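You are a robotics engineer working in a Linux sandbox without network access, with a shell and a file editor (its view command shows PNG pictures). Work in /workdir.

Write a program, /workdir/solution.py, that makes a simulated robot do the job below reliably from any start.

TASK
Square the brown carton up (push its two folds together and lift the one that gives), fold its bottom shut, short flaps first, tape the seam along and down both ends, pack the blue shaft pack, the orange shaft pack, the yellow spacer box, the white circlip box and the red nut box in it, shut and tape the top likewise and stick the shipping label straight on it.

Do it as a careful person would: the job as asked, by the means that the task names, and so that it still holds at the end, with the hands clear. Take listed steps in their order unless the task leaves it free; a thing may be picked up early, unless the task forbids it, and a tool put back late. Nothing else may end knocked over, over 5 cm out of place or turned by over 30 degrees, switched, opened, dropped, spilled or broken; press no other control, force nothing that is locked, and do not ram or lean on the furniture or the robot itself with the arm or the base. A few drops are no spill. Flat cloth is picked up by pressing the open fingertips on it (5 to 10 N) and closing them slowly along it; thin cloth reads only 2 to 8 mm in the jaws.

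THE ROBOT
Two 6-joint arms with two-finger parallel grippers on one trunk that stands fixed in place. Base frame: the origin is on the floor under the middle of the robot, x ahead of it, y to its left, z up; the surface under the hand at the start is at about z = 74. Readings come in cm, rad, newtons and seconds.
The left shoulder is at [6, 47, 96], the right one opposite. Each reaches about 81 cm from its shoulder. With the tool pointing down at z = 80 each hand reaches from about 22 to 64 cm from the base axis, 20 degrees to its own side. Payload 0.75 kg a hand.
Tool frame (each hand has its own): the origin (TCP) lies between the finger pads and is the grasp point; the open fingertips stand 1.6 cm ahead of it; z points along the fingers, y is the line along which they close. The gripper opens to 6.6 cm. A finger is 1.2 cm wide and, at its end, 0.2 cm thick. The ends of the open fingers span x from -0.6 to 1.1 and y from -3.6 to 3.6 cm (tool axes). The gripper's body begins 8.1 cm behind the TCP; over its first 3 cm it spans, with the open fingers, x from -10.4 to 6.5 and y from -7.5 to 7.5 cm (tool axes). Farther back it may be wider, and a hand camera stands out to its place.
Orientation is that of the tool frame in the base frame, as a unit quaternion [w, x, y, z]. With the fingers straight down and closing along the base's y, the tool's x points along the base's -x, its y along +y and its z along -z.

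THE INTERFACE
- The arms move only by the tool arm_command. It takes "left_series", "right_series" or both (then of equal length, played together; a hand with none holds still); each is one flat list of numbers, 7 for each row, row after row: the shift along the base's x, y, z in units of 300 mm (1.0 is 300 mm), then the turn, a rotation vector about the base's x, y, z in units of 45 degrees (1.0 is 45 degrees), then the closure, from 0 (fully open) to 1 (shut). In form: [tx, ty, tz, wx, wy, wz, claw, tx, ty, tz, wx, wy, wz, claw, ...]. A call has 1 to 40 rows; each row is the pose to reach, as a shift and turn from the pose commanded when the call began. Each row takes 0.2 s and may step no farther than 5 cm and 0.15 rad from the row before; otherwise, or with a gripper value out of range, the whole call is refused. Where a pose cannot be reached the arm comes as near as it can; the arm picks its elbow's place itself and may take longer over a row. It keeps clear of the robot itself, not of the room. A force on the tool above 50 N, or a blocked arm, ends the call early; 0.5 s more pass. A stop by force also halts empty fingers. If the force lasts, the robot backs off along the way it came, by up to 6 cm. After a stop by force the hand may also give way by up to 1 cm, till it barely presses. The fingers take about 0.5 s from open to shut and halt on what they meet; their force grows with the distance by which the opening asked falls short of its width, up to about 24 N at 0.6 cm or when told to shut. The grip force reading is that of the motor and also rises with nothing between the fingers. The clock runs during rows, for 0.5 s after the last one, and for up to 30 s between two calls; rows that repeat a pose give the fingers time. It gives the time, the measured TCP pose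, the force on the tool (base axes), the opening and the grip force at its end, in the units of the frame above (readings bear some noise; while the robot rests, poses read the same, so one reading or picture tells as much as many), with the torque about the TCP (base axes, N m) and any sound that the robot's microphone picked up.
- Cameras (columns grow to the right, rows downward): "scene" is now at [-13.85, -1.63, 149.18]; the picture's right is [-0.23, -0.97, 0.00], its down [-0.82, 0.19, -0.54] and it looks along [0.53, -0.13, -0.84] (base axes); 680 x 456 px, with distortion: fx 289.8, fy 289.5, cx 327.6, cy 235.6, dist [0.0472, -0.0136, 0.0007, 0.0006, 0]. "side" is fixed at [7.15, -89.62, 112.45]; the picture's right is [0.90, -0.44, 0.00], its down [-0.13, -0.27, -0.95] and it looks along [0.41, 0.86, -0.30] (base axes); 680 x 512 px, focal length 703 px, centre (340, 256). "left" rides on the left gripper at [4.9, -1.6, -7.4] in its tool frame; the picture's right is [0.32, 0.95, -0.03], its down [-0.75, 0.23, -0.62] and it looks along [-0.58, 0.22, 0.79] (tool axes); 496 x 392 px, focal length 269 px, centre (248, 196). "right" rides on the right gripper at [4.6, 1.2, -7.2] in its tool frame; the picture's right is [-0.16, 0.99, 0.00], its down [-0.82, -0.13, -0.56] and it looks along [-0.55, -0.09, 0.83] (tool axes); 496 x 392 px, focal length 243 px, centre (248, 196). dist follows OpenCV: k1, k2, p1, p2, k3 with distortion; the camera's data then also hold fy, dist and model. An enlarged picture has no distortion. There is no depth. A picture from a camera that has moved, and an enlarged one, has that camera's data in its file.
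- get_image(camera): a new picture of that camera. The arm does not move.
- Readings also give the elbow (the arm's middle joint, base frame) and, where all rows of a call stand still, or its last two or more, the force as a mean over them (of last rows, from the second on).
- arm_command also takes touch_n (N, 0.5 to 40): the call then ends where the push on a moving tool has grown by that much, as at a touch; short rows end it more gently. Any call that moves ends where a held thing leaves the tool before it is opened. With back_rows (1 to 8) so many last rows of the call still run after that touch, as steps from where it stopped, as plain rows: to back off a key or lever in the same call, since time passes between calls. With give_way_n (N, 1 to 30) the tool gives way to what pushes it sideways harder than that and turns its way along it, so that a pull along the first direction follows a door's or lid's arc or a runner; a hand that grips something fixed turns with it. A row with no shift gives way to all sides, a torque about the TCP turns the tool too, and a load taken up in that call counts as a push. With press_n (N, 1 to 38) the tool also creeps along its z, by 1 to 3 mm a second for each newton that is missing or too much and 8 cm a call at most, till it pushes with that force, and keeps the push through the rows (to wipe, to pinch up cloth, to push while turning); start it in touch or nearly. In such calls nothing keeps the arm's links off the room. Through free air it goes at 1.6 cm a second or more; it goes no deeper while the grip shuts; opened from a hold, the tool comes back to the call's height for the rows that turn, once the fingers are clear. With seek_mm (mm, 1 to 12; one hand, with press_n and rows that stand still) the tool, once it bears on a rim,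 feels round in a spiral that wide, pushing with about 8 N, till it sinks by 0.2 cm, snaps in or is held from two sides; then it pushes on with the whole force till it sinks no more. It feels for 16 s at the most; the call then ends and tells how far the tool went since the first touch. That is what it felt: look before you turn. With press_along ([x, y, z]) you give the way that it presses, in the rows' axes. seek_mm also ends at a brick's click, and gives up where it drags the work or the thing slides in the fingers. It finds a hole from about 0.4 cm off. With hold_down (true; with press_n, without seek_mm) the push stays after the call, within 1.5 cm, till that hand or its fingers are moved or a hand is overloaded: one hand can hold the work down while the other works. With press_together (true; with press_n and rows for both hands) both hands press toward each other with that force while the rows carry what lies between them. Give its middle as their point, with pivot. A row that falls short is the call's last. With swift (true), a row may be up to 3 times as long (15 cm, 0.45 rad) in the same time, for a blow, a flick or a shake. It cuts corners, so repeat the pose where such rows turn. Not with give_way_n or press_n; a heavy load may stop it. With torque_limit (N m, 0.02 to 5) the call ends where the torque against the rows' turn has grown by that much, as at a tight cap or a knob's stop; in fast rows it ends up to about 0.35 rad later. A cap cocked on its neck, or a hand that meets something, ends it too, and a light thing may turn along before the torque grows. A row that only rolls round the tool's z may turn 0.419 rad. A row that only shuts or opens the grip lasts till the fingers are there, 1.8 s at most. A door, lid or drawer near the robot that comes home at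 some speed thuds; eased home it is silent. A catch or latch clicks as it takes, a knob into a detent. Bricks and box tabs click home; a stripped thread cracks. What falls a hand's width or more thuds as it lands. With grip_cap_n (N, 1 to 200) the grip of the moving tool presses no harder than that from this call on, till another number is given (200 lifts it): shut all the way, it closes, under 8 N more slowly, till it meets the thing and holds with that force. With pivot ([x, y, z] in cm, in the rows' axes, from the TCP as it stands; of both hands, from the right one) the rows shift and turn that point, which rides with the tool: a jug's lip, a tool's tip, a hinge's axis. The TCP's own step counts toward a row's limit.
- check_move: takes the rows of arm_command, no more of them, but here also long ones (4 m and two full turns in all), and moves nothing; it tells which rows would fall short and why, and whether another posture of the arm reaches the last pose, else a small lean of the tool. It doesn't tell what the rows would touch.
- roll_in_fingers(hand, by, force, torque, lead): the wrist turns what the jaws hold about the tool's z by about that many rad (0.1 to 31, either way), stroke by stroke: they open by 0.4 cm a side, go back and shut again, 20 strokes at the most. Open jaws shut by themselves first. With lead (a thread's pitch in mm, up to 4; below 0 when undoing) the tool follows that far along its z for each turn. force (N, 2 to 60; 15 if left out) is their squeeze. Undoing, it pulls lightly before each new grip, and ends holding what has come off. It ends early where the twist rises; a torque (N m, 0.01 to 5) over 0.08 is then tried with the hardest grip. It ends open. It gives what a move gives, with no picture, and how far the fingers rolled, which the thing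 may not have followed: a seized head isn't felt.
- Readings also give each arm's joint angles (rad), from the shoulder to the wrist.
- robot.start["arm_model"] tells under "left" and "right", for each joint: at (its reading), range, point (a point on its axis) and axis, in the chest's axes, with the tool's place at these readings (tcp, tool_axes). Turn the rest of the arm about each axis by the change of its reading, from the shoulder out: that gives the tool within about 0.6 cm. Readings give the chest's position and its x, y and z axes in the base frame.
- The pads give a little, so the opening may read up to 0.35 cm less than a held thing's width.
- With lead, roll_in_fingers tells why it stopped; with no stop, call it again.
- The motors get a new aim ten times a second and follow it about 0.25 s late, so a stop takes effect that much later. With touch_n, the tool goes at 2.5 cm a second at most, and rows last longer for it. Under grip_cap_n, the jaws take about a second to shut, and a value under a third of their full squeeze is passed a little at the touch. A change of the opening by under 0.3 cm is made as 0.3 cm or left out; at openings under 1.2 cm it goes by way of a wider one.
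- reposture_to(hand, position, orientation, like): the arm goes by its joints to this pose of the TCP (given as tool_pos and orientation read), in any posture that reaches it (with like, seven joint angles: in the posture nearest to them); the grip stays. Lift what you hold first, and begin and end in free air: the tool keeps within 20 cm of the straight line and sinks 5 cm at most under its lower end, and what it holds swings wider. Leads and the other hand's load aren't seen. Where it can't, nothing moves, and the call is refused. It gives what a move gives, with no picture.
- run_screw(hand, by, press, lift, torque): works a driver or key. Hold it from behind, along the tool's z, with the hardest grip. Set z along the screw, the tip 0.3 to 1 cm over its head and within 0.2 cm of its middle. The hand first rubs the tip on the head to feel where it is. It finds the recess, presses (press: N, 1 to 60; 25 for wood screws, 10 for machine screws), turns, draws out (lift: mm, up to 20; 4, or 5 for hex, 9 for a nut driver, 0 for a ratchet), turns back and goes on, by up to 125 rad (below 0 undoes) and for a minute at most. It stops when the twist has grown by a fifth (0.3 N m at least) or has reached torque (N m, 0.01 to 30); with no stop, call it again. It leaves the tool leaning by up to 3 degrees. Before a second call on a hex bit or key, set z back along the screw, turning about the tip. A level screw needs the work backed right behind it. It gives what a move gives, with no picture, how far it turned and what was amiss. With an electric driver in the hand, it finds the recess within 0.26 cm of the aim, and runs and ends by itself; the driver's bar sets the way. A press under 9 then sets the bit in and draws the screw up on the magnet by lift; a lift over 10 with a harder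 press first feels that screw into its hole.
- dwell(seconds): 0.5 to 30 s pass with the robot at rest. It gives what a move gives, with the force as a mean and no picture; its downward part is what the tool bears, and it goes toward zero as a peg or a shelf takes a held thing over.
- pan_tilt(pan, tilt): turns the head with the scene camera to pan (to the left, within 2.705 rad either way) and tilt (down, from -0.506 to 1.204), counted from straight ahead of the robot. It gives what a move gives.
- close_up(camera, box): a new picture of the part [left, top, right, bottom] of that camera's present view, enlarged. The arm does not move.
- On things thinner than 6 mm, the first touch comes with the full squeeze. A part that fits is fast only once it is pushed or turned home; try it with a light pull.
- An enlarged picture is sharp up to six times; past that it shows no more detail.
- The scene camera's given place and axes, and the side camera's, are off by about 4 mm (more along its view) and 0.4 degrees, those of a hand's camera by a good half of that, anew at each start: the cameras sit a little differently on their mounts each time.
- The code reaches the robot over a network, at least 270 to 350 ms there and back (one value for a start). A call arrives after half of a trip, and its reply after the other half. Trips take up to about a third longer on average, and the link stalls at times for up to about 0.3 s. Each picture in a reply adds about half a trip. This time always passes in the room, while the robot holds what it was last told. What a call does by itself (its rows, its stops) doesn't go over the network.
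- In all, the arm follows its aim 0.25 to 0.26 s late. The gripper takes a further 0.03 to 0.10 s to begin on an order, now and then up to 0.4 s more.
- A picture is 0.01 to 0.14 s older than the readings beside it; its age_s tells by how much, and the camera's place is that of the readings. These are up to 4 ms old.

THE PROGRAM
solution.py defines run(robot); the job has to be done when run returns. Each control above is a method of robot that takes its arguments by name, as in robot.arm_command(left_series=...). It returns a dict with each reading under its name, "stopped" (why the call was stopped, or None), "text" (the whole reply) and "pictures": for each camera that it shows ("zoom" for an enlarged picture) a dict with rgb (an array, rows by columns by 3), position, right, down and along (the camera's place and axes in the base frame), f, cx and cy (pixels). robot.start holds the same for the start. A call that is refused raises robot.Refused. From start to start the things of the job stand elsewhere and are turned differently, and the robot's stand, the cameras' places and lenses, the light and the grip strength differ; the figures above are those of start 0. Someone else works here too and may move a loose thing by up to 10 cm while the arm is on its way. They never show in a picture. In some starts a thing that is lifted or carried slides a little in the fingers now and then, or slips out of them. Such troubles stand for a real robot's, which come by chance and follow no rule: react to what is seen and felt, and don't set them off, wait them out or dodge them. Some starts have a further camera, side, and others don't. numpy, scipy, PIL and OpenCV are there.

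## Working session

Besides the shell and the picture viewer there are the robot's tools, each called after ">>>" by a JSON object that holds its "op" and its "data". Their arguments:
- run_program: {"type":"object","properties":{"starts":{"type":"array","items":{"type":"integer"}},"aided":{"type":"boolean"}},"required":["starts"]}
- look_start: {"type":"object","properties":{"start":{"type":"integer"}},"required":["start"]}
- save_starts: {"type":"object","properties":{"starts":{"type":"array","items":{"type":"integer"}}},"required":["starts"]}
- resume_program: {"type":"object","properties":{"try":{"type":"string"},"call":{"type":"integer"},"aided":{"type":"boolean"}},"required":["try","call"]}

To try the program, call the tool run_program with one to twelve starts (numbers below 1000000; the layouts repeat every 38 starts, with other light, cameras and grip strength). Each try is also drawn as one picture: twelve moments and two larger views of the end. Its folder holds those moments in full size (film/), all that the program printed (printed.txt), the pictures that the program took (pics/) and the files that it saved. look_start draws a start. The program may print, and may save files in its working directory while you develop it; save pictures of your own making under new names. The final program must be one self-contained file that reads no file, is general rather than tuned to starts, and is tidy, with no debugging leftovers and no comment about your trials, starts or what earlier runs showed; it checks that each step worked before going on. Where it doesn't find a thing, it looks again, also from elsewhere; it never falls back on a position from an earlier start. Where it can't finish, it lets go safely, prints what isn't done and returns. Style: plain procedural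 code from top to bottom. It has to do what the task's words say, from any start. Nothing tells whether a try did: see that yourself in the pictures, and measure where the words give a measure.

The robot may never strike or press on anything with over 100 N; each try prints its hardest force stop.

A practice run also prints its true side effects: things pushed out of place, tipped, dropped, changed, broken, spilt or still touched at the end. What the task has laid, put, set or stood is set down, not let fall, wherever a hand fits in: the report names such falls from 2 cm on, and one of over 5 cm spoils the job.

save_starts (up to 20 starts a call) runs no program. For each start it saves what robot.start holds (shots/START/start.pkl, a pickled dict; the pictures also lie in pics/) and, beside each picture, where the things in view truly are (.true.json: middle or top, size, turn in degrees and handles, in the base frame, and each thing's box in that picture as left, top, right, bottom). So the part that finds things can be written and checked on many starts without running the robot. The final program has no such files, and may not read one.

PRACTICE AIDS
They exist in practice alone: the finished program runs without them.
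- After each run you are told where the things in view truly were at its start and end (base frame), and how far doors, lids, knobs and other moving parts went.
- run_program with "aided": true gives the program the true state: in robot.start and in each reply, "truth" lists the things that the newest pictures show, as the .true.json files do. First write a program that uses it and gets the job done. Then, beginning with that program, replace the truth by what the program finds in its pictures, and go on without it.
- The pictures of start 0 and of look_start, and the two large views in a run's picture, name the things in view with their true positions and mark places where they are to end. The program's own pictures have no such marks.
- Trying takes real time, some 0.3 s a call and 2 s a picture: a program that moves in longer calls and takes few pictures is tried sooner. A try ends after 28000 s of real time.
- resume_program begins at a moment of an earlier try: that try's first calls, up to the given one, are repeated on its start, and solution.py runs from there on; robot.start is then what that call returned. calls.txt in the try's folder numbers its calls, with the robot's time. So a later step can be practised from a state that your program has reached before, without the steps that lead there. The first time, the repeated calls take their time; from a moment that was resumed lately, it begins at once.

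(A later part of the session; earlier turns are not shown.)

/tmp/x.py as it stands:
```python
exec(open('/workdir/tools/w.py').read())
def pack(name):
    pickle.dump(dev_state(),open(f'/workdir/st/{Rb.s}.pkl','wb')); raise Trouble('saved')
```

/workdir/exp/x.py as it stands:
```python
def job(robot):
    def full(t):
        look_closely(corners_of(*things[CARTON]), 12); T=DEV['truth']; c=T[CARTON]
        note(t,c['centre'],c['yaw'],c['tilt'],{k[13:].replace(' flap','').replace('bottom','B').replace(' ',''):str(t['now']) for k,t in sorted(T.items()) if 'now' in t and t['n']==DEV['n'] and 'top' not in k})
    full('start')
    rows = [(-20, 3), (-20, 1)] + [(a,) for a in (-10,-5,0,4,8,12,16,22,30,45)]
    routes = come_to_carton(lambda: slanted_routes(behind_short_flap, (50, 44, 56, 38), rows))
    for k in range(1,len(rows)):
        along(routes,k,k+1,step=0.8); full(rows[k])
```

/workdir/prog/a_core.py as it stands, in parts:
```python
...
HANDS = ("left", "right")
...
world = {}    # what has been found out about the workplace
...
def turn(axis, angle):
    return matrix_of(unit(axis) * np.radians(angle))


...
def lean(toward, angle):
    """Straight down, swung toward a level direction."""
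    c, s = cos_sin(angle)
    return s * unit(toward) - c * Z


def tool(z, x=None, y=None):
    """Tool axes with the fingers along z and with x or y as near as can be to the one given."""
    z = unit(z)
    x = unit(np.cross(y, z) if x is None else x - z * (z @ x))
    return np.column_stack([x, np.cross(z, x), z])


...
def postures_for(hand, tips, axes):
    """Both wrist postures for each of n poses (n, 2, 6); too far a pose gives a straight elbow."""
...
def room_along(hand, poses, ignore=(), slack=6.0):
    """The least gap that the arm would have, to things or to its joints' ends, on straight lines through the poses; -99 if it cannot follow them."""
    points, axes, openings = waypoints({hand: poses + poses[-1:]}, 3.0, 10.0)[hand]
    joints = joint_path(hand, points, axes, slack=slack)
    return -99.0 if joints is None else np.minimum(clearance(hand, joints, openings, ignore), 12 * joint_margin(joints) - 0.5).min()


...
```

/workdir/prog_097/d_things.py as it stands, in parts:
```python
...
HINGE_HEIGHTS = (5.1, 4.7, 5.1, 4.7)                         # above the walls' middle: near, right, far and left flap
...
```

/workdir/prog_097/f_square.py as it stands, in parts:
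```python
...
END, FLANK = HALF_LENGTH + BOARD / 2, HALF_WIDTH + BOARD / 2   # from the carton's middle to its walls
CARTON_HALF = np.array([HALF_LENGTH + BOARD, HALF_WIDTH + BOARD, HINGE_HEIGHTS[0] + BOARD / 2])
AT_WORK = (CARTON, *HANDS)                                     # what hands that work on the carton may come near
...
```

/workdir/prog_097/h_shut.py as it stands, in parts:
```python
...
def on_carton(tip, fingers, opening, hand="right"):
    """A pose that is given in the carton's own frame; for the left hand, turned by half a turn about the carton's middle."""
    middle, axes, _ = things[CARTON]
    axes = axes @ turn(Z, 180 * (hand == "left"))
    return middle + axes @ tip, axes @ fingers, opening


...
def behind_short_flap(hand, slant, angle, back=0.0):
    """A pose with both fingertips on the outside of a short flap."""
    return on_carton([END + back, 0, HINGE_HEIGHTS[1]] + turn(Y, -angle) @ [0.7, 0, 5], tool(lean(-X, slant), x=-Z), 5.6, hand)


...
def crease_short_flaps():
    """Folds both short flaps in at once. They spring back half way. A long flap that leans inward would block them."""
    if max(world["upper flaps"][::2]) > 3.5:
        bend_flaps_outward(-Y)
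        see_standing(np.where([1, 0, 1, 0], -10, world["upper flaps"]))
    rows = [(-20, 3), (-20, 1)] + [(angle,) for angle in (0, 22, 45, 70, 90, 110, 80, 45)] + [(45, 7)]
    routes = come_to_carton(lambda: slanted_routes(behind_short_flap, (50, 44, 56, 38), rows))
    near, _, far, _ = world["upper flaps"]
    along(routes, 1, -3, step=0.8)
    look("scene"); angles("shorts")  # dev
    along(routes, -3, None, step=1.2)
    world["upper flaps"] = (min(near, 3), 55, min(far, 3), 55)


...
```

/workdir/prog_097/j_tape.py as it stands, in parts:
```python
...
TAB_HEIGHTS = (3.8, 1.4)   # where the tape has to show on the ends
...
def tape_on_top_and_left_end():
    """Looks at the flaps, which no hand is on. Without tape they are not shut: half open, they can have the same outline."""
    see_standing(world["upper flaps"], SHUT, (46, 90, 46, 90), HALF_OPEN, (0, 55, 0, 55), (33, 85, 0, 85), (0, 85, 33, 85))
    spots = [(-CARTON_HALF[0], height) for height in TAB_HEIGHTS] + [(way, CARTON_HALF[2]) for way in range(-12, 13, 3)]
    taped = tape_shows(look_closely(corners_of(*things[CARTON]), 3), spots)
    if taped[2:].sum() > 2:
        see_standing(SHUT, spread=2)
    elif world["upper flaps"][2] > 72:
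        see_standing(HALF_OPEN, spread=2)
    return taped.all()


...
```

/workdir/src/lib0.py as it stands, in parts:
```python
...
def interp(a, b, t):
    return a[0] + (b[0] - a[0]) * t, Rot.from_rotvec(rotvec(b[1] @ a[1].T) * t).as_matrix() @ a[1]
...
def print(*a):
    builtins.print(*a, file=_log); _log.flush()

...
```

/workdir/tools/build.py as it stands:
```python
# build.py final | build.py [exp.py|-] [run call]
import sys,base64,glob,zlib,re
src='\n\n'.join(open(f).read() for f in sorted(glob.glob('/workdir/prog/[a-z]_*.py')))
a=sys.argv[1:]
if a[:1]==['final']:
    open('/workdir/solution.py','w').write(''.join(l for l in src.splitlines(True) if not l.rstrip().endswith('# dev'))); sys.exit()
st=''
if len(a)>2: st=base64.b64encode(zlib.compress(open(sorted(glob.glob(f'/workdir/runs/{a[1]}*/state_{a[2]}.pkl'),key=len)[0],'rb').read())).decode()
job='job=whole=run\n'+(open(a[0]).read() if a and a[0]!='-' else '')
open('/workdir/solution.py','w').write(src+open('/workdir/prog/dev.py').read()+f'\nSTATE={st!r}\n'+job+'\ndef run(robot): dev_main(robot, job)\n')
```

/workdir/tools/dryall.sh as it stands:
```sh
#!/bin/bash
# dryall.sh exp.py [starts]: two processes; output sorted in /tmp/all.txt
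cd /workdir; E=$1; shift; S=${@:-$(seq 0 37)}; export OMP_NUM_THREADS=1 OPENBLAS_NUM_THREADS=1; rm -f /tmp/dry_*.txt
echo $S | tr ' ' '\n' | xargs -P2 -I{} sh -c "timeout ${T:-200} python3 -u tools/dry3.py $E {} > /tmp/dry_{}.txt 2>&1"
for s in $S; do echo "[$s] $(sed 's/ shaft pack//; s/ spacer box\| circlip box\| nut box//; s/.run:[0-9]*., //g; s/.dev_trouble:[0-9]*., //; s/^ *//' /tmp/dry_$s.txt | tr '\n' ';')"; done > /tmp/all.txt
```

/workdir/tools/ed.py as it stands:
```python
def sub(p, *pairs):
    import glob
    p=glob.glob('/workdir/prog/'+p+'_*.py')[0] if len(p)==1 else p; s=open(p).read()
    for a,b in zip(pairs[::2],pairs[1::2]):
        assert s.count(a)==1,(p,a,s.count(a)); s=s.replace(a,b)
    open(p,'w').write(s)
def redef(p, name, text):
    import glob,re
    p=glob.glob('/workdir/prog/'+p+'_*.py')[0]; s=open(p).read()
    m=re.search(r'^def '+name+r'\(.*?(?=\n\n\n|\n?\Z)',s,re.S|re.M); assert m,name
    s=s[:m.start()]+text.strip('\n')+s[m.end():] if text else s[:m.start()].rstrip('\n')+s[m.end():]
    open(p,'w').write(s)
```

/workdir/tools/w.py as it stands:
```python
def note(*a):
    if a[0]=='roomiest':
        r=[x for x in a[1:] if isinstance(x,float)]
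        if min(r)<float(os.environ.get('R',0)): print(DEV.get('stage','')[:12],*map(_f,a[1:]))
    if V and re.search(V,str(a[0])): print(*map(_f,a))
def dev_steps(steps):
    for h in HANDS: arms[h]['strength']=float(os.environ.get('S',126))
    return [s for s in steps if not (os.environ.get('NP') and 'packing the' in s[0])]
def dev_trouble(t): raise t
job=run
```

```bash
cd /workdir && cat > /tmp/e.py <<'E'
exec(open('/workdir/tools/ed.py').read())
redef('h','behind_short_flap','''def behind_short_flap(hand, slant, angle, back=0.0):
    """A pose with both fingertips on the outside of a short flap.

    While it is steep, the pads bear on it high up, so that the carton cannot slip sideways and fold flat between the hands.
    """
    tip = turn(Y, -angle) @ [np.interp(angle, [45, 90], [0.3, 0.7]), 0, np.interp(angle, [55, 90], [6.3, 5])]
    return on_carton([END + back, 0, HINGE_HEIGHTS[1]] + tip, tool(lean(-X, max(slant, 80 - max(angle, 2))), x=-Z), 5.6, hand)
''')
E
python3 /tmp/e.py; sed -i 's/22,30,45)/22,30,45,55,70,90,110)/' exp/x.py; python3 tools/build.py exp/x.py 097_start25 276; cat > /tmp/q.py <<'E'
exec(open('/workdir/tools/w.py').read())
_s=slanted_routes
def slanted_routes(pose,slants,rows,hands=HANDS):
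    r=_s(pose,slants,rows,hands)
    if pose is behind_short_flap: print(*['%s%.1f'%(h[0],room_along(h,r[h],AT_WORK)) for h in r])
    return r
E
NP=1 T=120 tools/dryall.sh /tmp/q.py; sed 's/ ok .*//' /tmp/all.txt | cut -c1-90 | paste - - 
```

```text
[0] l4.5 r0.4;turning it o left -0.00 (0 17);l1.0 r1.4;0	[1] l3.9 r0.0;l1.0 r0.9;1
[2] standing it  left -0.27 (49 4);l3.8 r0.2;l0.4 r1.1;2	[3] l3.9 r-99.0;3 TROUBLE the right arm does not reach ['seal:190', 'fold_shut:132', 'crea
[4] l4.6 r-0.0;l2.0 r0.9;4	[5] l3.6 r0.0;turning it o left -0.26 (0 17);l0.5 r0.9;5
[6] l4.1 r0.1;l1.2 r1.0;6	[7] l4.5 r0.0;l1.9 r0.9;7
[8] l4.2 r-0.0;l1.6 r0.8;8	[9] l3.4 r-99.0;9 TROUBLE the right arm does not reach ['seal:190', 'fold_shut:132', 'crea
[10] squaring the 0.89 (36 40) -1.50 25 -99.00 0;squaring the 2.16 (20 20) -0.74 25 1.23 0	[11] l4.1 r0.1;l1.2 r1.0;11
[12] l4.3 r0.1;l1.6 r1.0;12	[13] l4.0 r0.2;l0.8 r1.0;13
[14] squaring the 3.58 (20 0) -0.31 25 2.00 6;squaring the 4.03 (20 0) -0.22 25 1.58 2;squ	[15] l2.8 r-99.0;15 TROUBLE the right arm does not reach ['seal:190', 'fold_shut:132', 'cr
[16] l4.3 r0.4;l0.9 r1.3;16	[17] l4.5 r0.0;l1.9 r0.9;17
[18] l3.8 r-99.0;18 TROUBLE the right arm does not reach ['seal:190', 'fold_shut:132', 'cr	[19] squaring the -99.00 (20 0) 2.78 33 -99.00 0;squaring the 2.14 (30 40) 2.49 33 -1.28 0
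[20] l4.0 r0.1;l1.0 r1.0;20	[21] l3.1 r-99.0;21 TROUBLE the right arm does not reach ['seal:190', 'fold_shut:132', 'cr
[22] l4.6 r-0.0;l2.0 r0.9;22	[23] l4.6 r0.7;l0.8 r1.6;23
[24] squaring the 1.56 (25 40) -1.70 25 -99.00 0;l4.3 r0.2;l1.2 r1.1;24	[25] l4.5 r0.0;l1.9 r0.9;25
[26] l4.3 r0.1;turning it o left -0.01 (60 17);l1.7 r0.9;26	[27] l4.0 r0.2;l0.9 r1.0;27
[28] l4.2 r0.1;l1.4 r1.0;28	[29] l4.0 r0.2;l0.9 r1.0;29
[30] l2.9 r-99.0;30 TROUBLE the right arm does not reach ['seal:190', 'fold_shut:132', 'cr	[31] l4.0 r0.1;turning it o left -0.11 (0 17);l1.0 r1.0;31
[32] squaring the 5.39 (20 0) -0.32 25 1.97 4;l4.0 r0.2;l0.9 r1.0;32	[33] l3.7 r-0.2;l1.5 r0.6;33
[34] l4.4 r0.0;turning it o left -0.07 (0 17);l1.8 r0.9;34	[35] l4.0 r0.2;l0.8 r1.0;35
[36] l3.7 r-0.2;turning it o left -0.11 (0 17);l1.5 r0.6;36	[37] squaring the 0.41 (36 40) 0.79 25 -99.00 0;squaring the 1.63 (30 20) 1.62 29 -0.23 2;
```

>>> {"op": "resume_program", "data": {"try": "097_start25", "call": 276, "aided": true}}

```text
start 25: the program ran to its end; ended at 679 s after 34 calls; force stops 0; side effects: ct carton left bottom is still touched; ct carton right bottom is still touched; picture: runs/099_start25/film.png
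truly, at the start (base frame, cm): brown carton middle [41.4, -7.2, 75.1], turned -65.0 degrees; blue shaft pack middle [70.2, -19.3, 76.2], turned 103.0 degrees; brown carton inside top [37.4, -9.1, 83.3], turned -65.0 degrees; orange shaft pack middle [64.6, 9.0, 76.2], turned 129.0 degrees; yellow spacer box middle [33.1, 22.7, 76.8], turned -73.0 degrees; white circlip box middle [47.1, 17.5, 76.8], turned -128.0 degrees; red nut box middle [45.2, 27.7, 76.8], turned -94.0 degrees; shipping label middle [58.1, 30.2, 82.3], turned -57.0 degrees; brown carton left bottom flap middle [31.2, -5.9, 75.8], turned to 0.0 degrees (shut 90.0, open 0.0); brown carton front bottom flap middle [33.1, -11.0, 75.1], turned to 0.0 degrees (shut 90.0, open 0.0); brown carton left wall middle [39.1, -2.2, 75.8], turned to 2.0 degrees (shut 90.0, open 0.0); brown carton left top flap middle [47.0, 1.5, 75.8], turned to 0.0 degrees (shut 90.0, open 0.0); brown carton front top flap middle [49.7, -3.4, 75.1], turned to 0.0 degrees (shut 90.0, open 0.0); brown carton back bottom flap middle [39.9, -25.5, 76.1], turned to 0.0 degrees (shut 90.0, open 0.0); brown carton back wall middle [48.2, -21.7, 76.1], turned to 178.0 degrees (shut 90.0, open 0.0); brown carton back top flap middle [56.4, -17.9, 76.1], turned to 0.0 degrees (shut 90.0, open 0.0)
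truly, at the end (base frame, cm): brown carton middle [30.6, -20.9, 88.1], turned -51.0 degrees; blue shaft pack middle [70.2, -19.3, 76.2], turned 103.0 degrees; brown carton inside top [37.0, -15.8, 92.6], turned -51.0 degrees; orange shaft pack middle [64.6, 9.0, 76.2], turned 129.0 degrees; yellow spacer box middle [33.1, 22.7, 76.8], turned -73.0 degrees; white circlip box middle [27.6, 32.1, 76.8], turned 91.0 degrees; red nut box middle [45.2, 27.7, 76.8], turned -94.0 degrees; shipping label middle [58.1, 30.2, 82.3], turned -57.0 degrees; brown carton right bottom flap middle [43.5, -23.6, 91.5], turned to 109.0 degrees (shut 90.0, open 0.0); brown carton left bottom flap middle [31.0, -8.5, 91.7], turned to 104.9 degrees (shut 90.0, open 0.0); brown carton right wall middle [45.8, -26.6, 88.1], turned to 87.9 degrees (shut 90.0, open 0.0); brown carton left wall middle [28.6, -5.3, 88.1], turned to 87.9 degrees (shut 90.0, open 0.0); brown carton back bottom flap middle [43.8, -11.0, 97.3], turned to -1.0 degrees (shut 90.0, open 0.0); brown carton back wall middle [43.7, -11.1, 88.1], turned to 92.1 degrees (shut 90.0, open 0.0); brown carton front bottom flap middle [30.7, -20.9, 97.3], turned to 0.2 degrees (shut 90.0, open 0.0); brown carton right top flap middle [45.8, -26.6, 79.4], turned to 0.0 degrees (shut 90.0, open 0.0)
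truly, parts that move: brown carton left bottom flap turns from 90 (shut) to 0 (open) degrees: 0 at the start, -0.7 to 104.9 on the way, 104.9 at the end; brown carton front bottom flap turns from 90 (shut) to 0 (open) degrees: 0 at the start, 0 to 0.2 on the way, 0.2 at the end; brown carton left wall turns from 90 (shut) to 0 (open) degrees: 2 at the start, 2 to 89.2 on the way, 87.9 at the end; brown carton left top flap turns from 90 (shut) to 0 (open) degrees: 0 at the start, 0 to 0 on the way, 0 at the end; brown carton front top flap turns from 90 (shut) to 0 (open) degrees: 0 at the start, 0 to 0 on the way, 0 at the end; brown carton back bottom flap turns from 90 (shut) to 0 (open) degrees: 0 at the start, -1 to 0 on the way, -1 at the end; brown carton back wall turns from 90 (shut) to 0 (open) degrees: 178 at the start, 90.8 to 178 on the way, 92.1 at the end; brown carton back top flap turns from 90 (shut) to 0 (open) degrees: 0 at the start, 0 to 0 on the way, 0 at the end
```

```bash
cd /workdir && cut -c1-190 runs/099_start25/log.txt | sed 's/backwall:[0-9.]* //; s/ rightwall:[0-9.]*//' | tail -15
```

```text
284 (-10) (30.60 -20.80 88.10) -52.00 90 {backB:-1.0 frontB:0.2 leftB:-0.7 leftwall:89.0 rightB:-8.1}
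286 (-5) (30.50 -20.70 88.10) -52.00 90 {backB:-1.0 frontB:0.2 leftB:-0.7 leftwall:89.0 rightB:-7.3}
288 (0) (30.50 -20.70 88.10) -51.00 90 {backB:-1.0 frontB:0.2 leftB:2.7 leftwall:88.9 rightB:-3.8}
290 (4) (30.50 -20.70 88.10) -52.00 90 {backB:-1.0 frontB:0.2 leftB:6.1 leftwall:89.2 rightB:-0.2}
292 (8) (30.60 -20.90 88.10) -52.00 90 {backB:-1.0 frontB:0.2 leftB:8.5 leftwall:89.2 rightB:3.9}
294 (12) (30.70 -21.10 88.10) -51.00 90 {backB:-1.0 frontB:0.2 leftB:9.4 leftwall:88.9 rightB:10.2}
296 (16) (30.70 -21.10 88.10) -51.00 90 {backB:-1.0 frontB:0.2 leftB:12.9 leftwall:88.6 rightB:13.3}
298 (22) (30.80 -21.10 88.10) -51.00 90 {backB:-1.0 frontB:0.2 leftB:17.8 leftwall:88.3 rightB:18.9}
300 (30) (30.80 -21.10 88.10) -51.00 90 {backB:-1.0 frontB:0.2 leftB:25.4 leftwall:88.2 rightB:26.9}
302 (45) (30.70 -21.20 88.10) -51.00 90 {backB:-1.0 frontB:0.2 leftB:40.0 leftwall:88.1 rightB:40.8}
304 (55) (30.70 -21.10 88.10) -51.00 90 {backB:-1.0 frontB:0.2 leftB:50.9 leftwall:88.0 rightB:51.0}
306 (70) (30.70 -21.10 88.10) -51.00 90 {backB:-1.0 frontB:0.2 leftB:61.5 leftwall:87.9 rightB:69.1}
308 (90) (30.70 -21.00 88.10) -51.00 90 {backB:-1.0 frontB:0.2 leftB:80.0 leftwall:87.9 rightB:88.8}
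310 (110) (30.60 -20.90 88.10) -51.00 90 {backB:-1.0 frontB:0.2 leftB:104.8 leftwall:87.9 rightB:108.9}
310 CKPT end t 678.40 cpu 0.93
```

```bash
cd /workdir && cat > /tmp/e.py <<'E'
exec(open('/workdir/tools/ed.py').read())
sub('h','''    return on_carton([END + back, 0, HINGE_HEIGHTS[1]] + tip, tool(lean(-X, max(slant, 80 - max(angle, 2))), x=-Z), 5.6, hand)''',
'''    fingers = tool(lean(-X, np.interp(angle, [-20, 0, 22, 45], [58, 73, 58, slant])), x=-Z)
    return on_carton([END + back, 0, HINGE_HEIGHTS[1]] + tip, fingers, 5.6, hand)''')
E
python3 /tmp/e.py; cat > /tmp/q.py <<'E'
exec(open('/workdir/tools/w.py').read())
_s=slanted_routes
def slanted_routes(pose,slants,rows,hands=HANDS):
    r=_s(pose,slants,rows,hands)
    if pose is behind_short_flap:
        print(*['%s%.1f'%(h[0],room_along(h,r[h],AT_WORK)) for h in r], world['taping place'])
        for p in r['right'][:7]: print(postures_for('right',p[0][None],p[1][None])[0,0,[2,4]])
        sys.exit()
    return r
E
R=-100 NP=1 T=120 tools/dryall.sh /tmp/q.py 3 9 15 30 25; cut -c1-190 /tmp/all.txt; grep -n -B3 -A8 '"taping place"' prog/e_calibrate.py
```

```text
[3] l6.4 r0.9 [ 39.62 -16.69 -52.5 ];[0.77 2.08];[0.89 2.02];[1.01 2.05];[1.13 1.89];[1.23 1.76];[1.3 1.7];[1.32 1.67];
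[9] l5.7 r0.8 [ 40.24 -16.38 -52.5 ];[0.71 2.09];[0.84 2.03];[0.97 2.05];[1.09 1.89];[1.2  1.76];[1.26 1.7 ];[1.28 1.67];
[15] l5.0 r-99.0 [ 42.  -15.5 -52.5];[0.32 2.19];[0.6  2.09];[0.78 2.08];[0.93 1.93];[1.05 1.81];[1.13 1.74];[1.15 1.71];
[30] l5.0 r-99.0 [ 41.21 -15.89 -52.5 ];[0.58 2.11];[0.74 2.04];[0.88 2.06];[1.02 1.9 ];[1.13 1.77];[1.2  1.71];[1.22 1.68];
[25] l7.0 r1.6 [ 37.5 -17.  -52.5];[0.98 2.02];[1.07 1.97];[1.17 2.01];[1.27 1.85];[1.36 1.72];[1.42 1.66];[1.44 1.63];
172-    packs = np.vstack([outline_of(things[name]) for name in PACKS])
173-    steady = min(edge + 11.5, 42.0)   # nearer than this, the left hand's push would tip the carton over the mat's edge
174-    places = [np.array([x, np.interp(x, [39, 43], [-17, -15]), -52.5]) for x in np.maximum(np.linspace(37.5, 35, 6), steady)]
175:    world["taping place"] = max(places, key=lambda place: min(gap_to(packs, [(*standing_frame(*place), CARTON_HALF + 20 * Z)]).min(), 1.8))
176-
177-
178-def survey():
179-    """Finds all things roughly, calibrates clear of them, and then finds them exactly."""
180-    solids["back of the table"] = [([102, 0, 90], np.eye(3), [25, 100, 25])]
181-    names = (CARTON, LABEL, GUN, *PACKS, *sorted(BOXES, key=lambda name: "white" in name))
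182-    views = look_around()
183-    for name in names:
```

```bash
cd /workdir && cat > /tmp/e.py <<'E'
exec(open('/workdir/tools/ed.py').read())
sub('h','[58, 73, 58, slant]','[slant, 73, 58, slant]','rows = [(-20, 3), (-20, 1)] +','rows = [(-20, 2.5), (-20, 0.5)] +','[(45, 7)]','[(45, 6)]')
sub('j','''    spots = [(-CARTON_HALF[0], height) for height in TAB_HEIGHTS] +''','''    if max(world["upper flaps"][::2]) < 12:
        return False
    spots = [(-CARTON_HALF[0], height) for height in TAB_HEIGHTS] +''','taped[2:].sum() > 2:','taped[2:].sum() > 3:')
E
python3 /tmp/e.py; R=-100 NP=1 T=120 tools/dryall.sh /tmp/q.py 3 9 15 30 18 21; cut -c1-60 /tmp/all.txt; awk '($1>=296&&$1<=335)||$1>=712' runs/097_start15/log.txt | grep -v '^[0-9]*  carton' | cut -c1-200 | tail -42
```

```text
[3] l6.4 r1.3 [ 39.62 -16.69 -52.5 ];[0.84 2.  ];[0.94 1.95]
[9] l5.7 r1.3 [ 40.24 -16.38 -52.5 ];[0.79 2.01];[0.9  1.95]
[15] l5.0 r0.2 [ 42.  -15.5 -52.5];[0.64 1.99];[0.76 1.93];[
[30] l5.0 r0.7 [ 41.21 -15.89 -52.5 ];[0.68 2.03];[0.81 1.97
[18] l6.2 r1.3 [ 39.86 -16.57 -52.5 ];[0.81 2.01];[0.92 1.95
[21] l5.2 r1.5 [ 40.08 -16.46 -52.5 ];[0.84 1.98];[0.94 1.92
296 ! (heard: rip)
297 on 0.30 true [-14.86  -0.02   3.78] model [-14.7   -0.16   3.97] sent [-15.01  -0.     4.17] w 2.26 carton [0.14 0.03 0.17] 14 
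298 ! (heard: rip)
299 on 0.22 true [-14.91  -0.2    1.79] model [-14.7   -0.09   1.93] sent [-14.92  -0.     2.02] w 2.28 carton [0.14 0.03 0.17] 15 
300 ! (heard: rip)
301 rolled true [-14.81   0.09  -0.54] model [-14.59  -0.05  -0.38] sent [-14.7   0.    0. ] w 2.29 carton [0.14 0.03 0.17] 16 
302 ! (heard: snap)
304 in hand red tape gun [0. 0. 0. 0. 0. 0.] 0.00 0.00 (off [ 0.05 -0.1   0.04])
305 seen true [-19.84  -0.28   0.75] model [-20.1   -0.32   0.62] sent [-20.  -0.   1.] w 2.25 carton [0.14 0.03 0.17] 16 snap
305 UNREACHABLE right now [ 1.52  0.69  0.72 -0.93  1.59  0.52] worst 6 8 [ 28.4    3.45 116.76] [ 1.45  0.75  0.19 -0.85  1.81  0.23] [ 1.45  0.75  0.19  2.29 -1.82 -2.91] first [ 1.52  0.69  0.72 -0
305 TROUBLE the right arm does not reach (seal:1951 run_tape:1899 move:479)
305 CKPT trouble t 640.70 cpu 52.22
326 carton fit [ 40.48 -15.45 -53.16  90.02  90.    91.63  92.81  90.  ] 0.96 0.96
327 tape [2.21 2.22 2.05 1.94 1.96 1.93 1.84 1.78 1.82 1.8  1.82]
328 carton fit [ 40.48 -15.47 -53.21  90.11  90.    90.08  91.24  90.  ] 0.97 0.97
328 roomiest right 4.64 (6 7 25)
331 tape [2.31 2.14]
331 CKPT bringing it to the packing place t 715.10 cpu 56.28
331 roomiest left 5.08 (-180 -17)
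331 roomiest right 1.85 (-170 -17)
334 carton fit [ 40.48 -15.47 -53.2   90.1   90.    92.19  92.83  90.  ] 0.96 0.88
712 on 0.06 true [-7.55  0.16  6.07] model [-7.69  0.12  6.15] sent [-8.   -0.    6.21] w 2.19 carton [ 0.02 16.41  0.07] 11 snap
713 ! (heard: rip, rip)
714 rolled true [-12.53   0.01   6.09] model [-12.95   0.08   5.98] sent [-13.3   -0.     6.15] w 2.17 carton [ 0.02 16.41  0.07] 13 snap
716 in hand red tape gun [-0.06 -0.12  0.38 -0.99  0.48  0.62] 1.00 0.45 (off [-0.03 -0.07  0.2 ])
717 seen true [-15.43  -0.42   4.59] model [-15.87  -0.46   4.27] sent [-15.75  -0.28   4.68] w 2.17 carton [ 0.02 16.41  0.07] 13 snap
719 ! (heard: rip)
720 on 0.06 true [-14.76  -0.01   3.5 ] model [-14.7    0.     3.82] sent [-14.76  -0.     4.33] w 2.21 carton [ 0.02 16.41  0.07] 14 snap
721 ! (heard: rip)
722 on 0.28 true [-14.81   0.1    1.42] model [-14.7   -0.14   1.62] sent [-14.98  -0.     1.87] w 2.23 carton [ 0.02 16.41  0.07] 15 snap
723 ! (heard: rip, snap, rip)
724 rolled true [-14.87   0.17  -0.72] model [-14.52  -0.14  -0.26] sent [-14.7   0.   -0. ] w 2.25 carton [ 0.02 16.41  0.07] 17 snapsnap
725 ! (heard: snap)
727 in hand red tape gun [-0.2  -0.06  0.    0.64  0.84 -1.12] 0.99 0.20 (off [-0.21 -0.05  0.27])
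728 seen true [-20.33   0.02   0.51] model [-20.17  -0.2    0.65] sent [-20.  -0.   1.] w 2.23 carton [ 0.02 16.41  0.07] 17 snapsnapsnap
729 ! (stopped in row 4 (right hand): the force on the tool passed its limit at 50 N (the readings are from after the stop); the commanded pose is now the measured one)
730 TROUBLE stopped in row 4 (right hand): the force on the tool passed its limit at 50 N (the readings are from after the stop); the commanded pose is now the measured one (seal:1951 run_tape:1899 mo
730 CKPT trouble t 1630.20 cpu 111.72
730 CRASH Trouble stopped in row 4 (right hand): the force on the tool passed its limit at 50 N (the readings are from after the stop); the commanded pose is now the measured one (job:2615 run:2508 de
730 CKPT end t 1630.20 cpu 111.72
```

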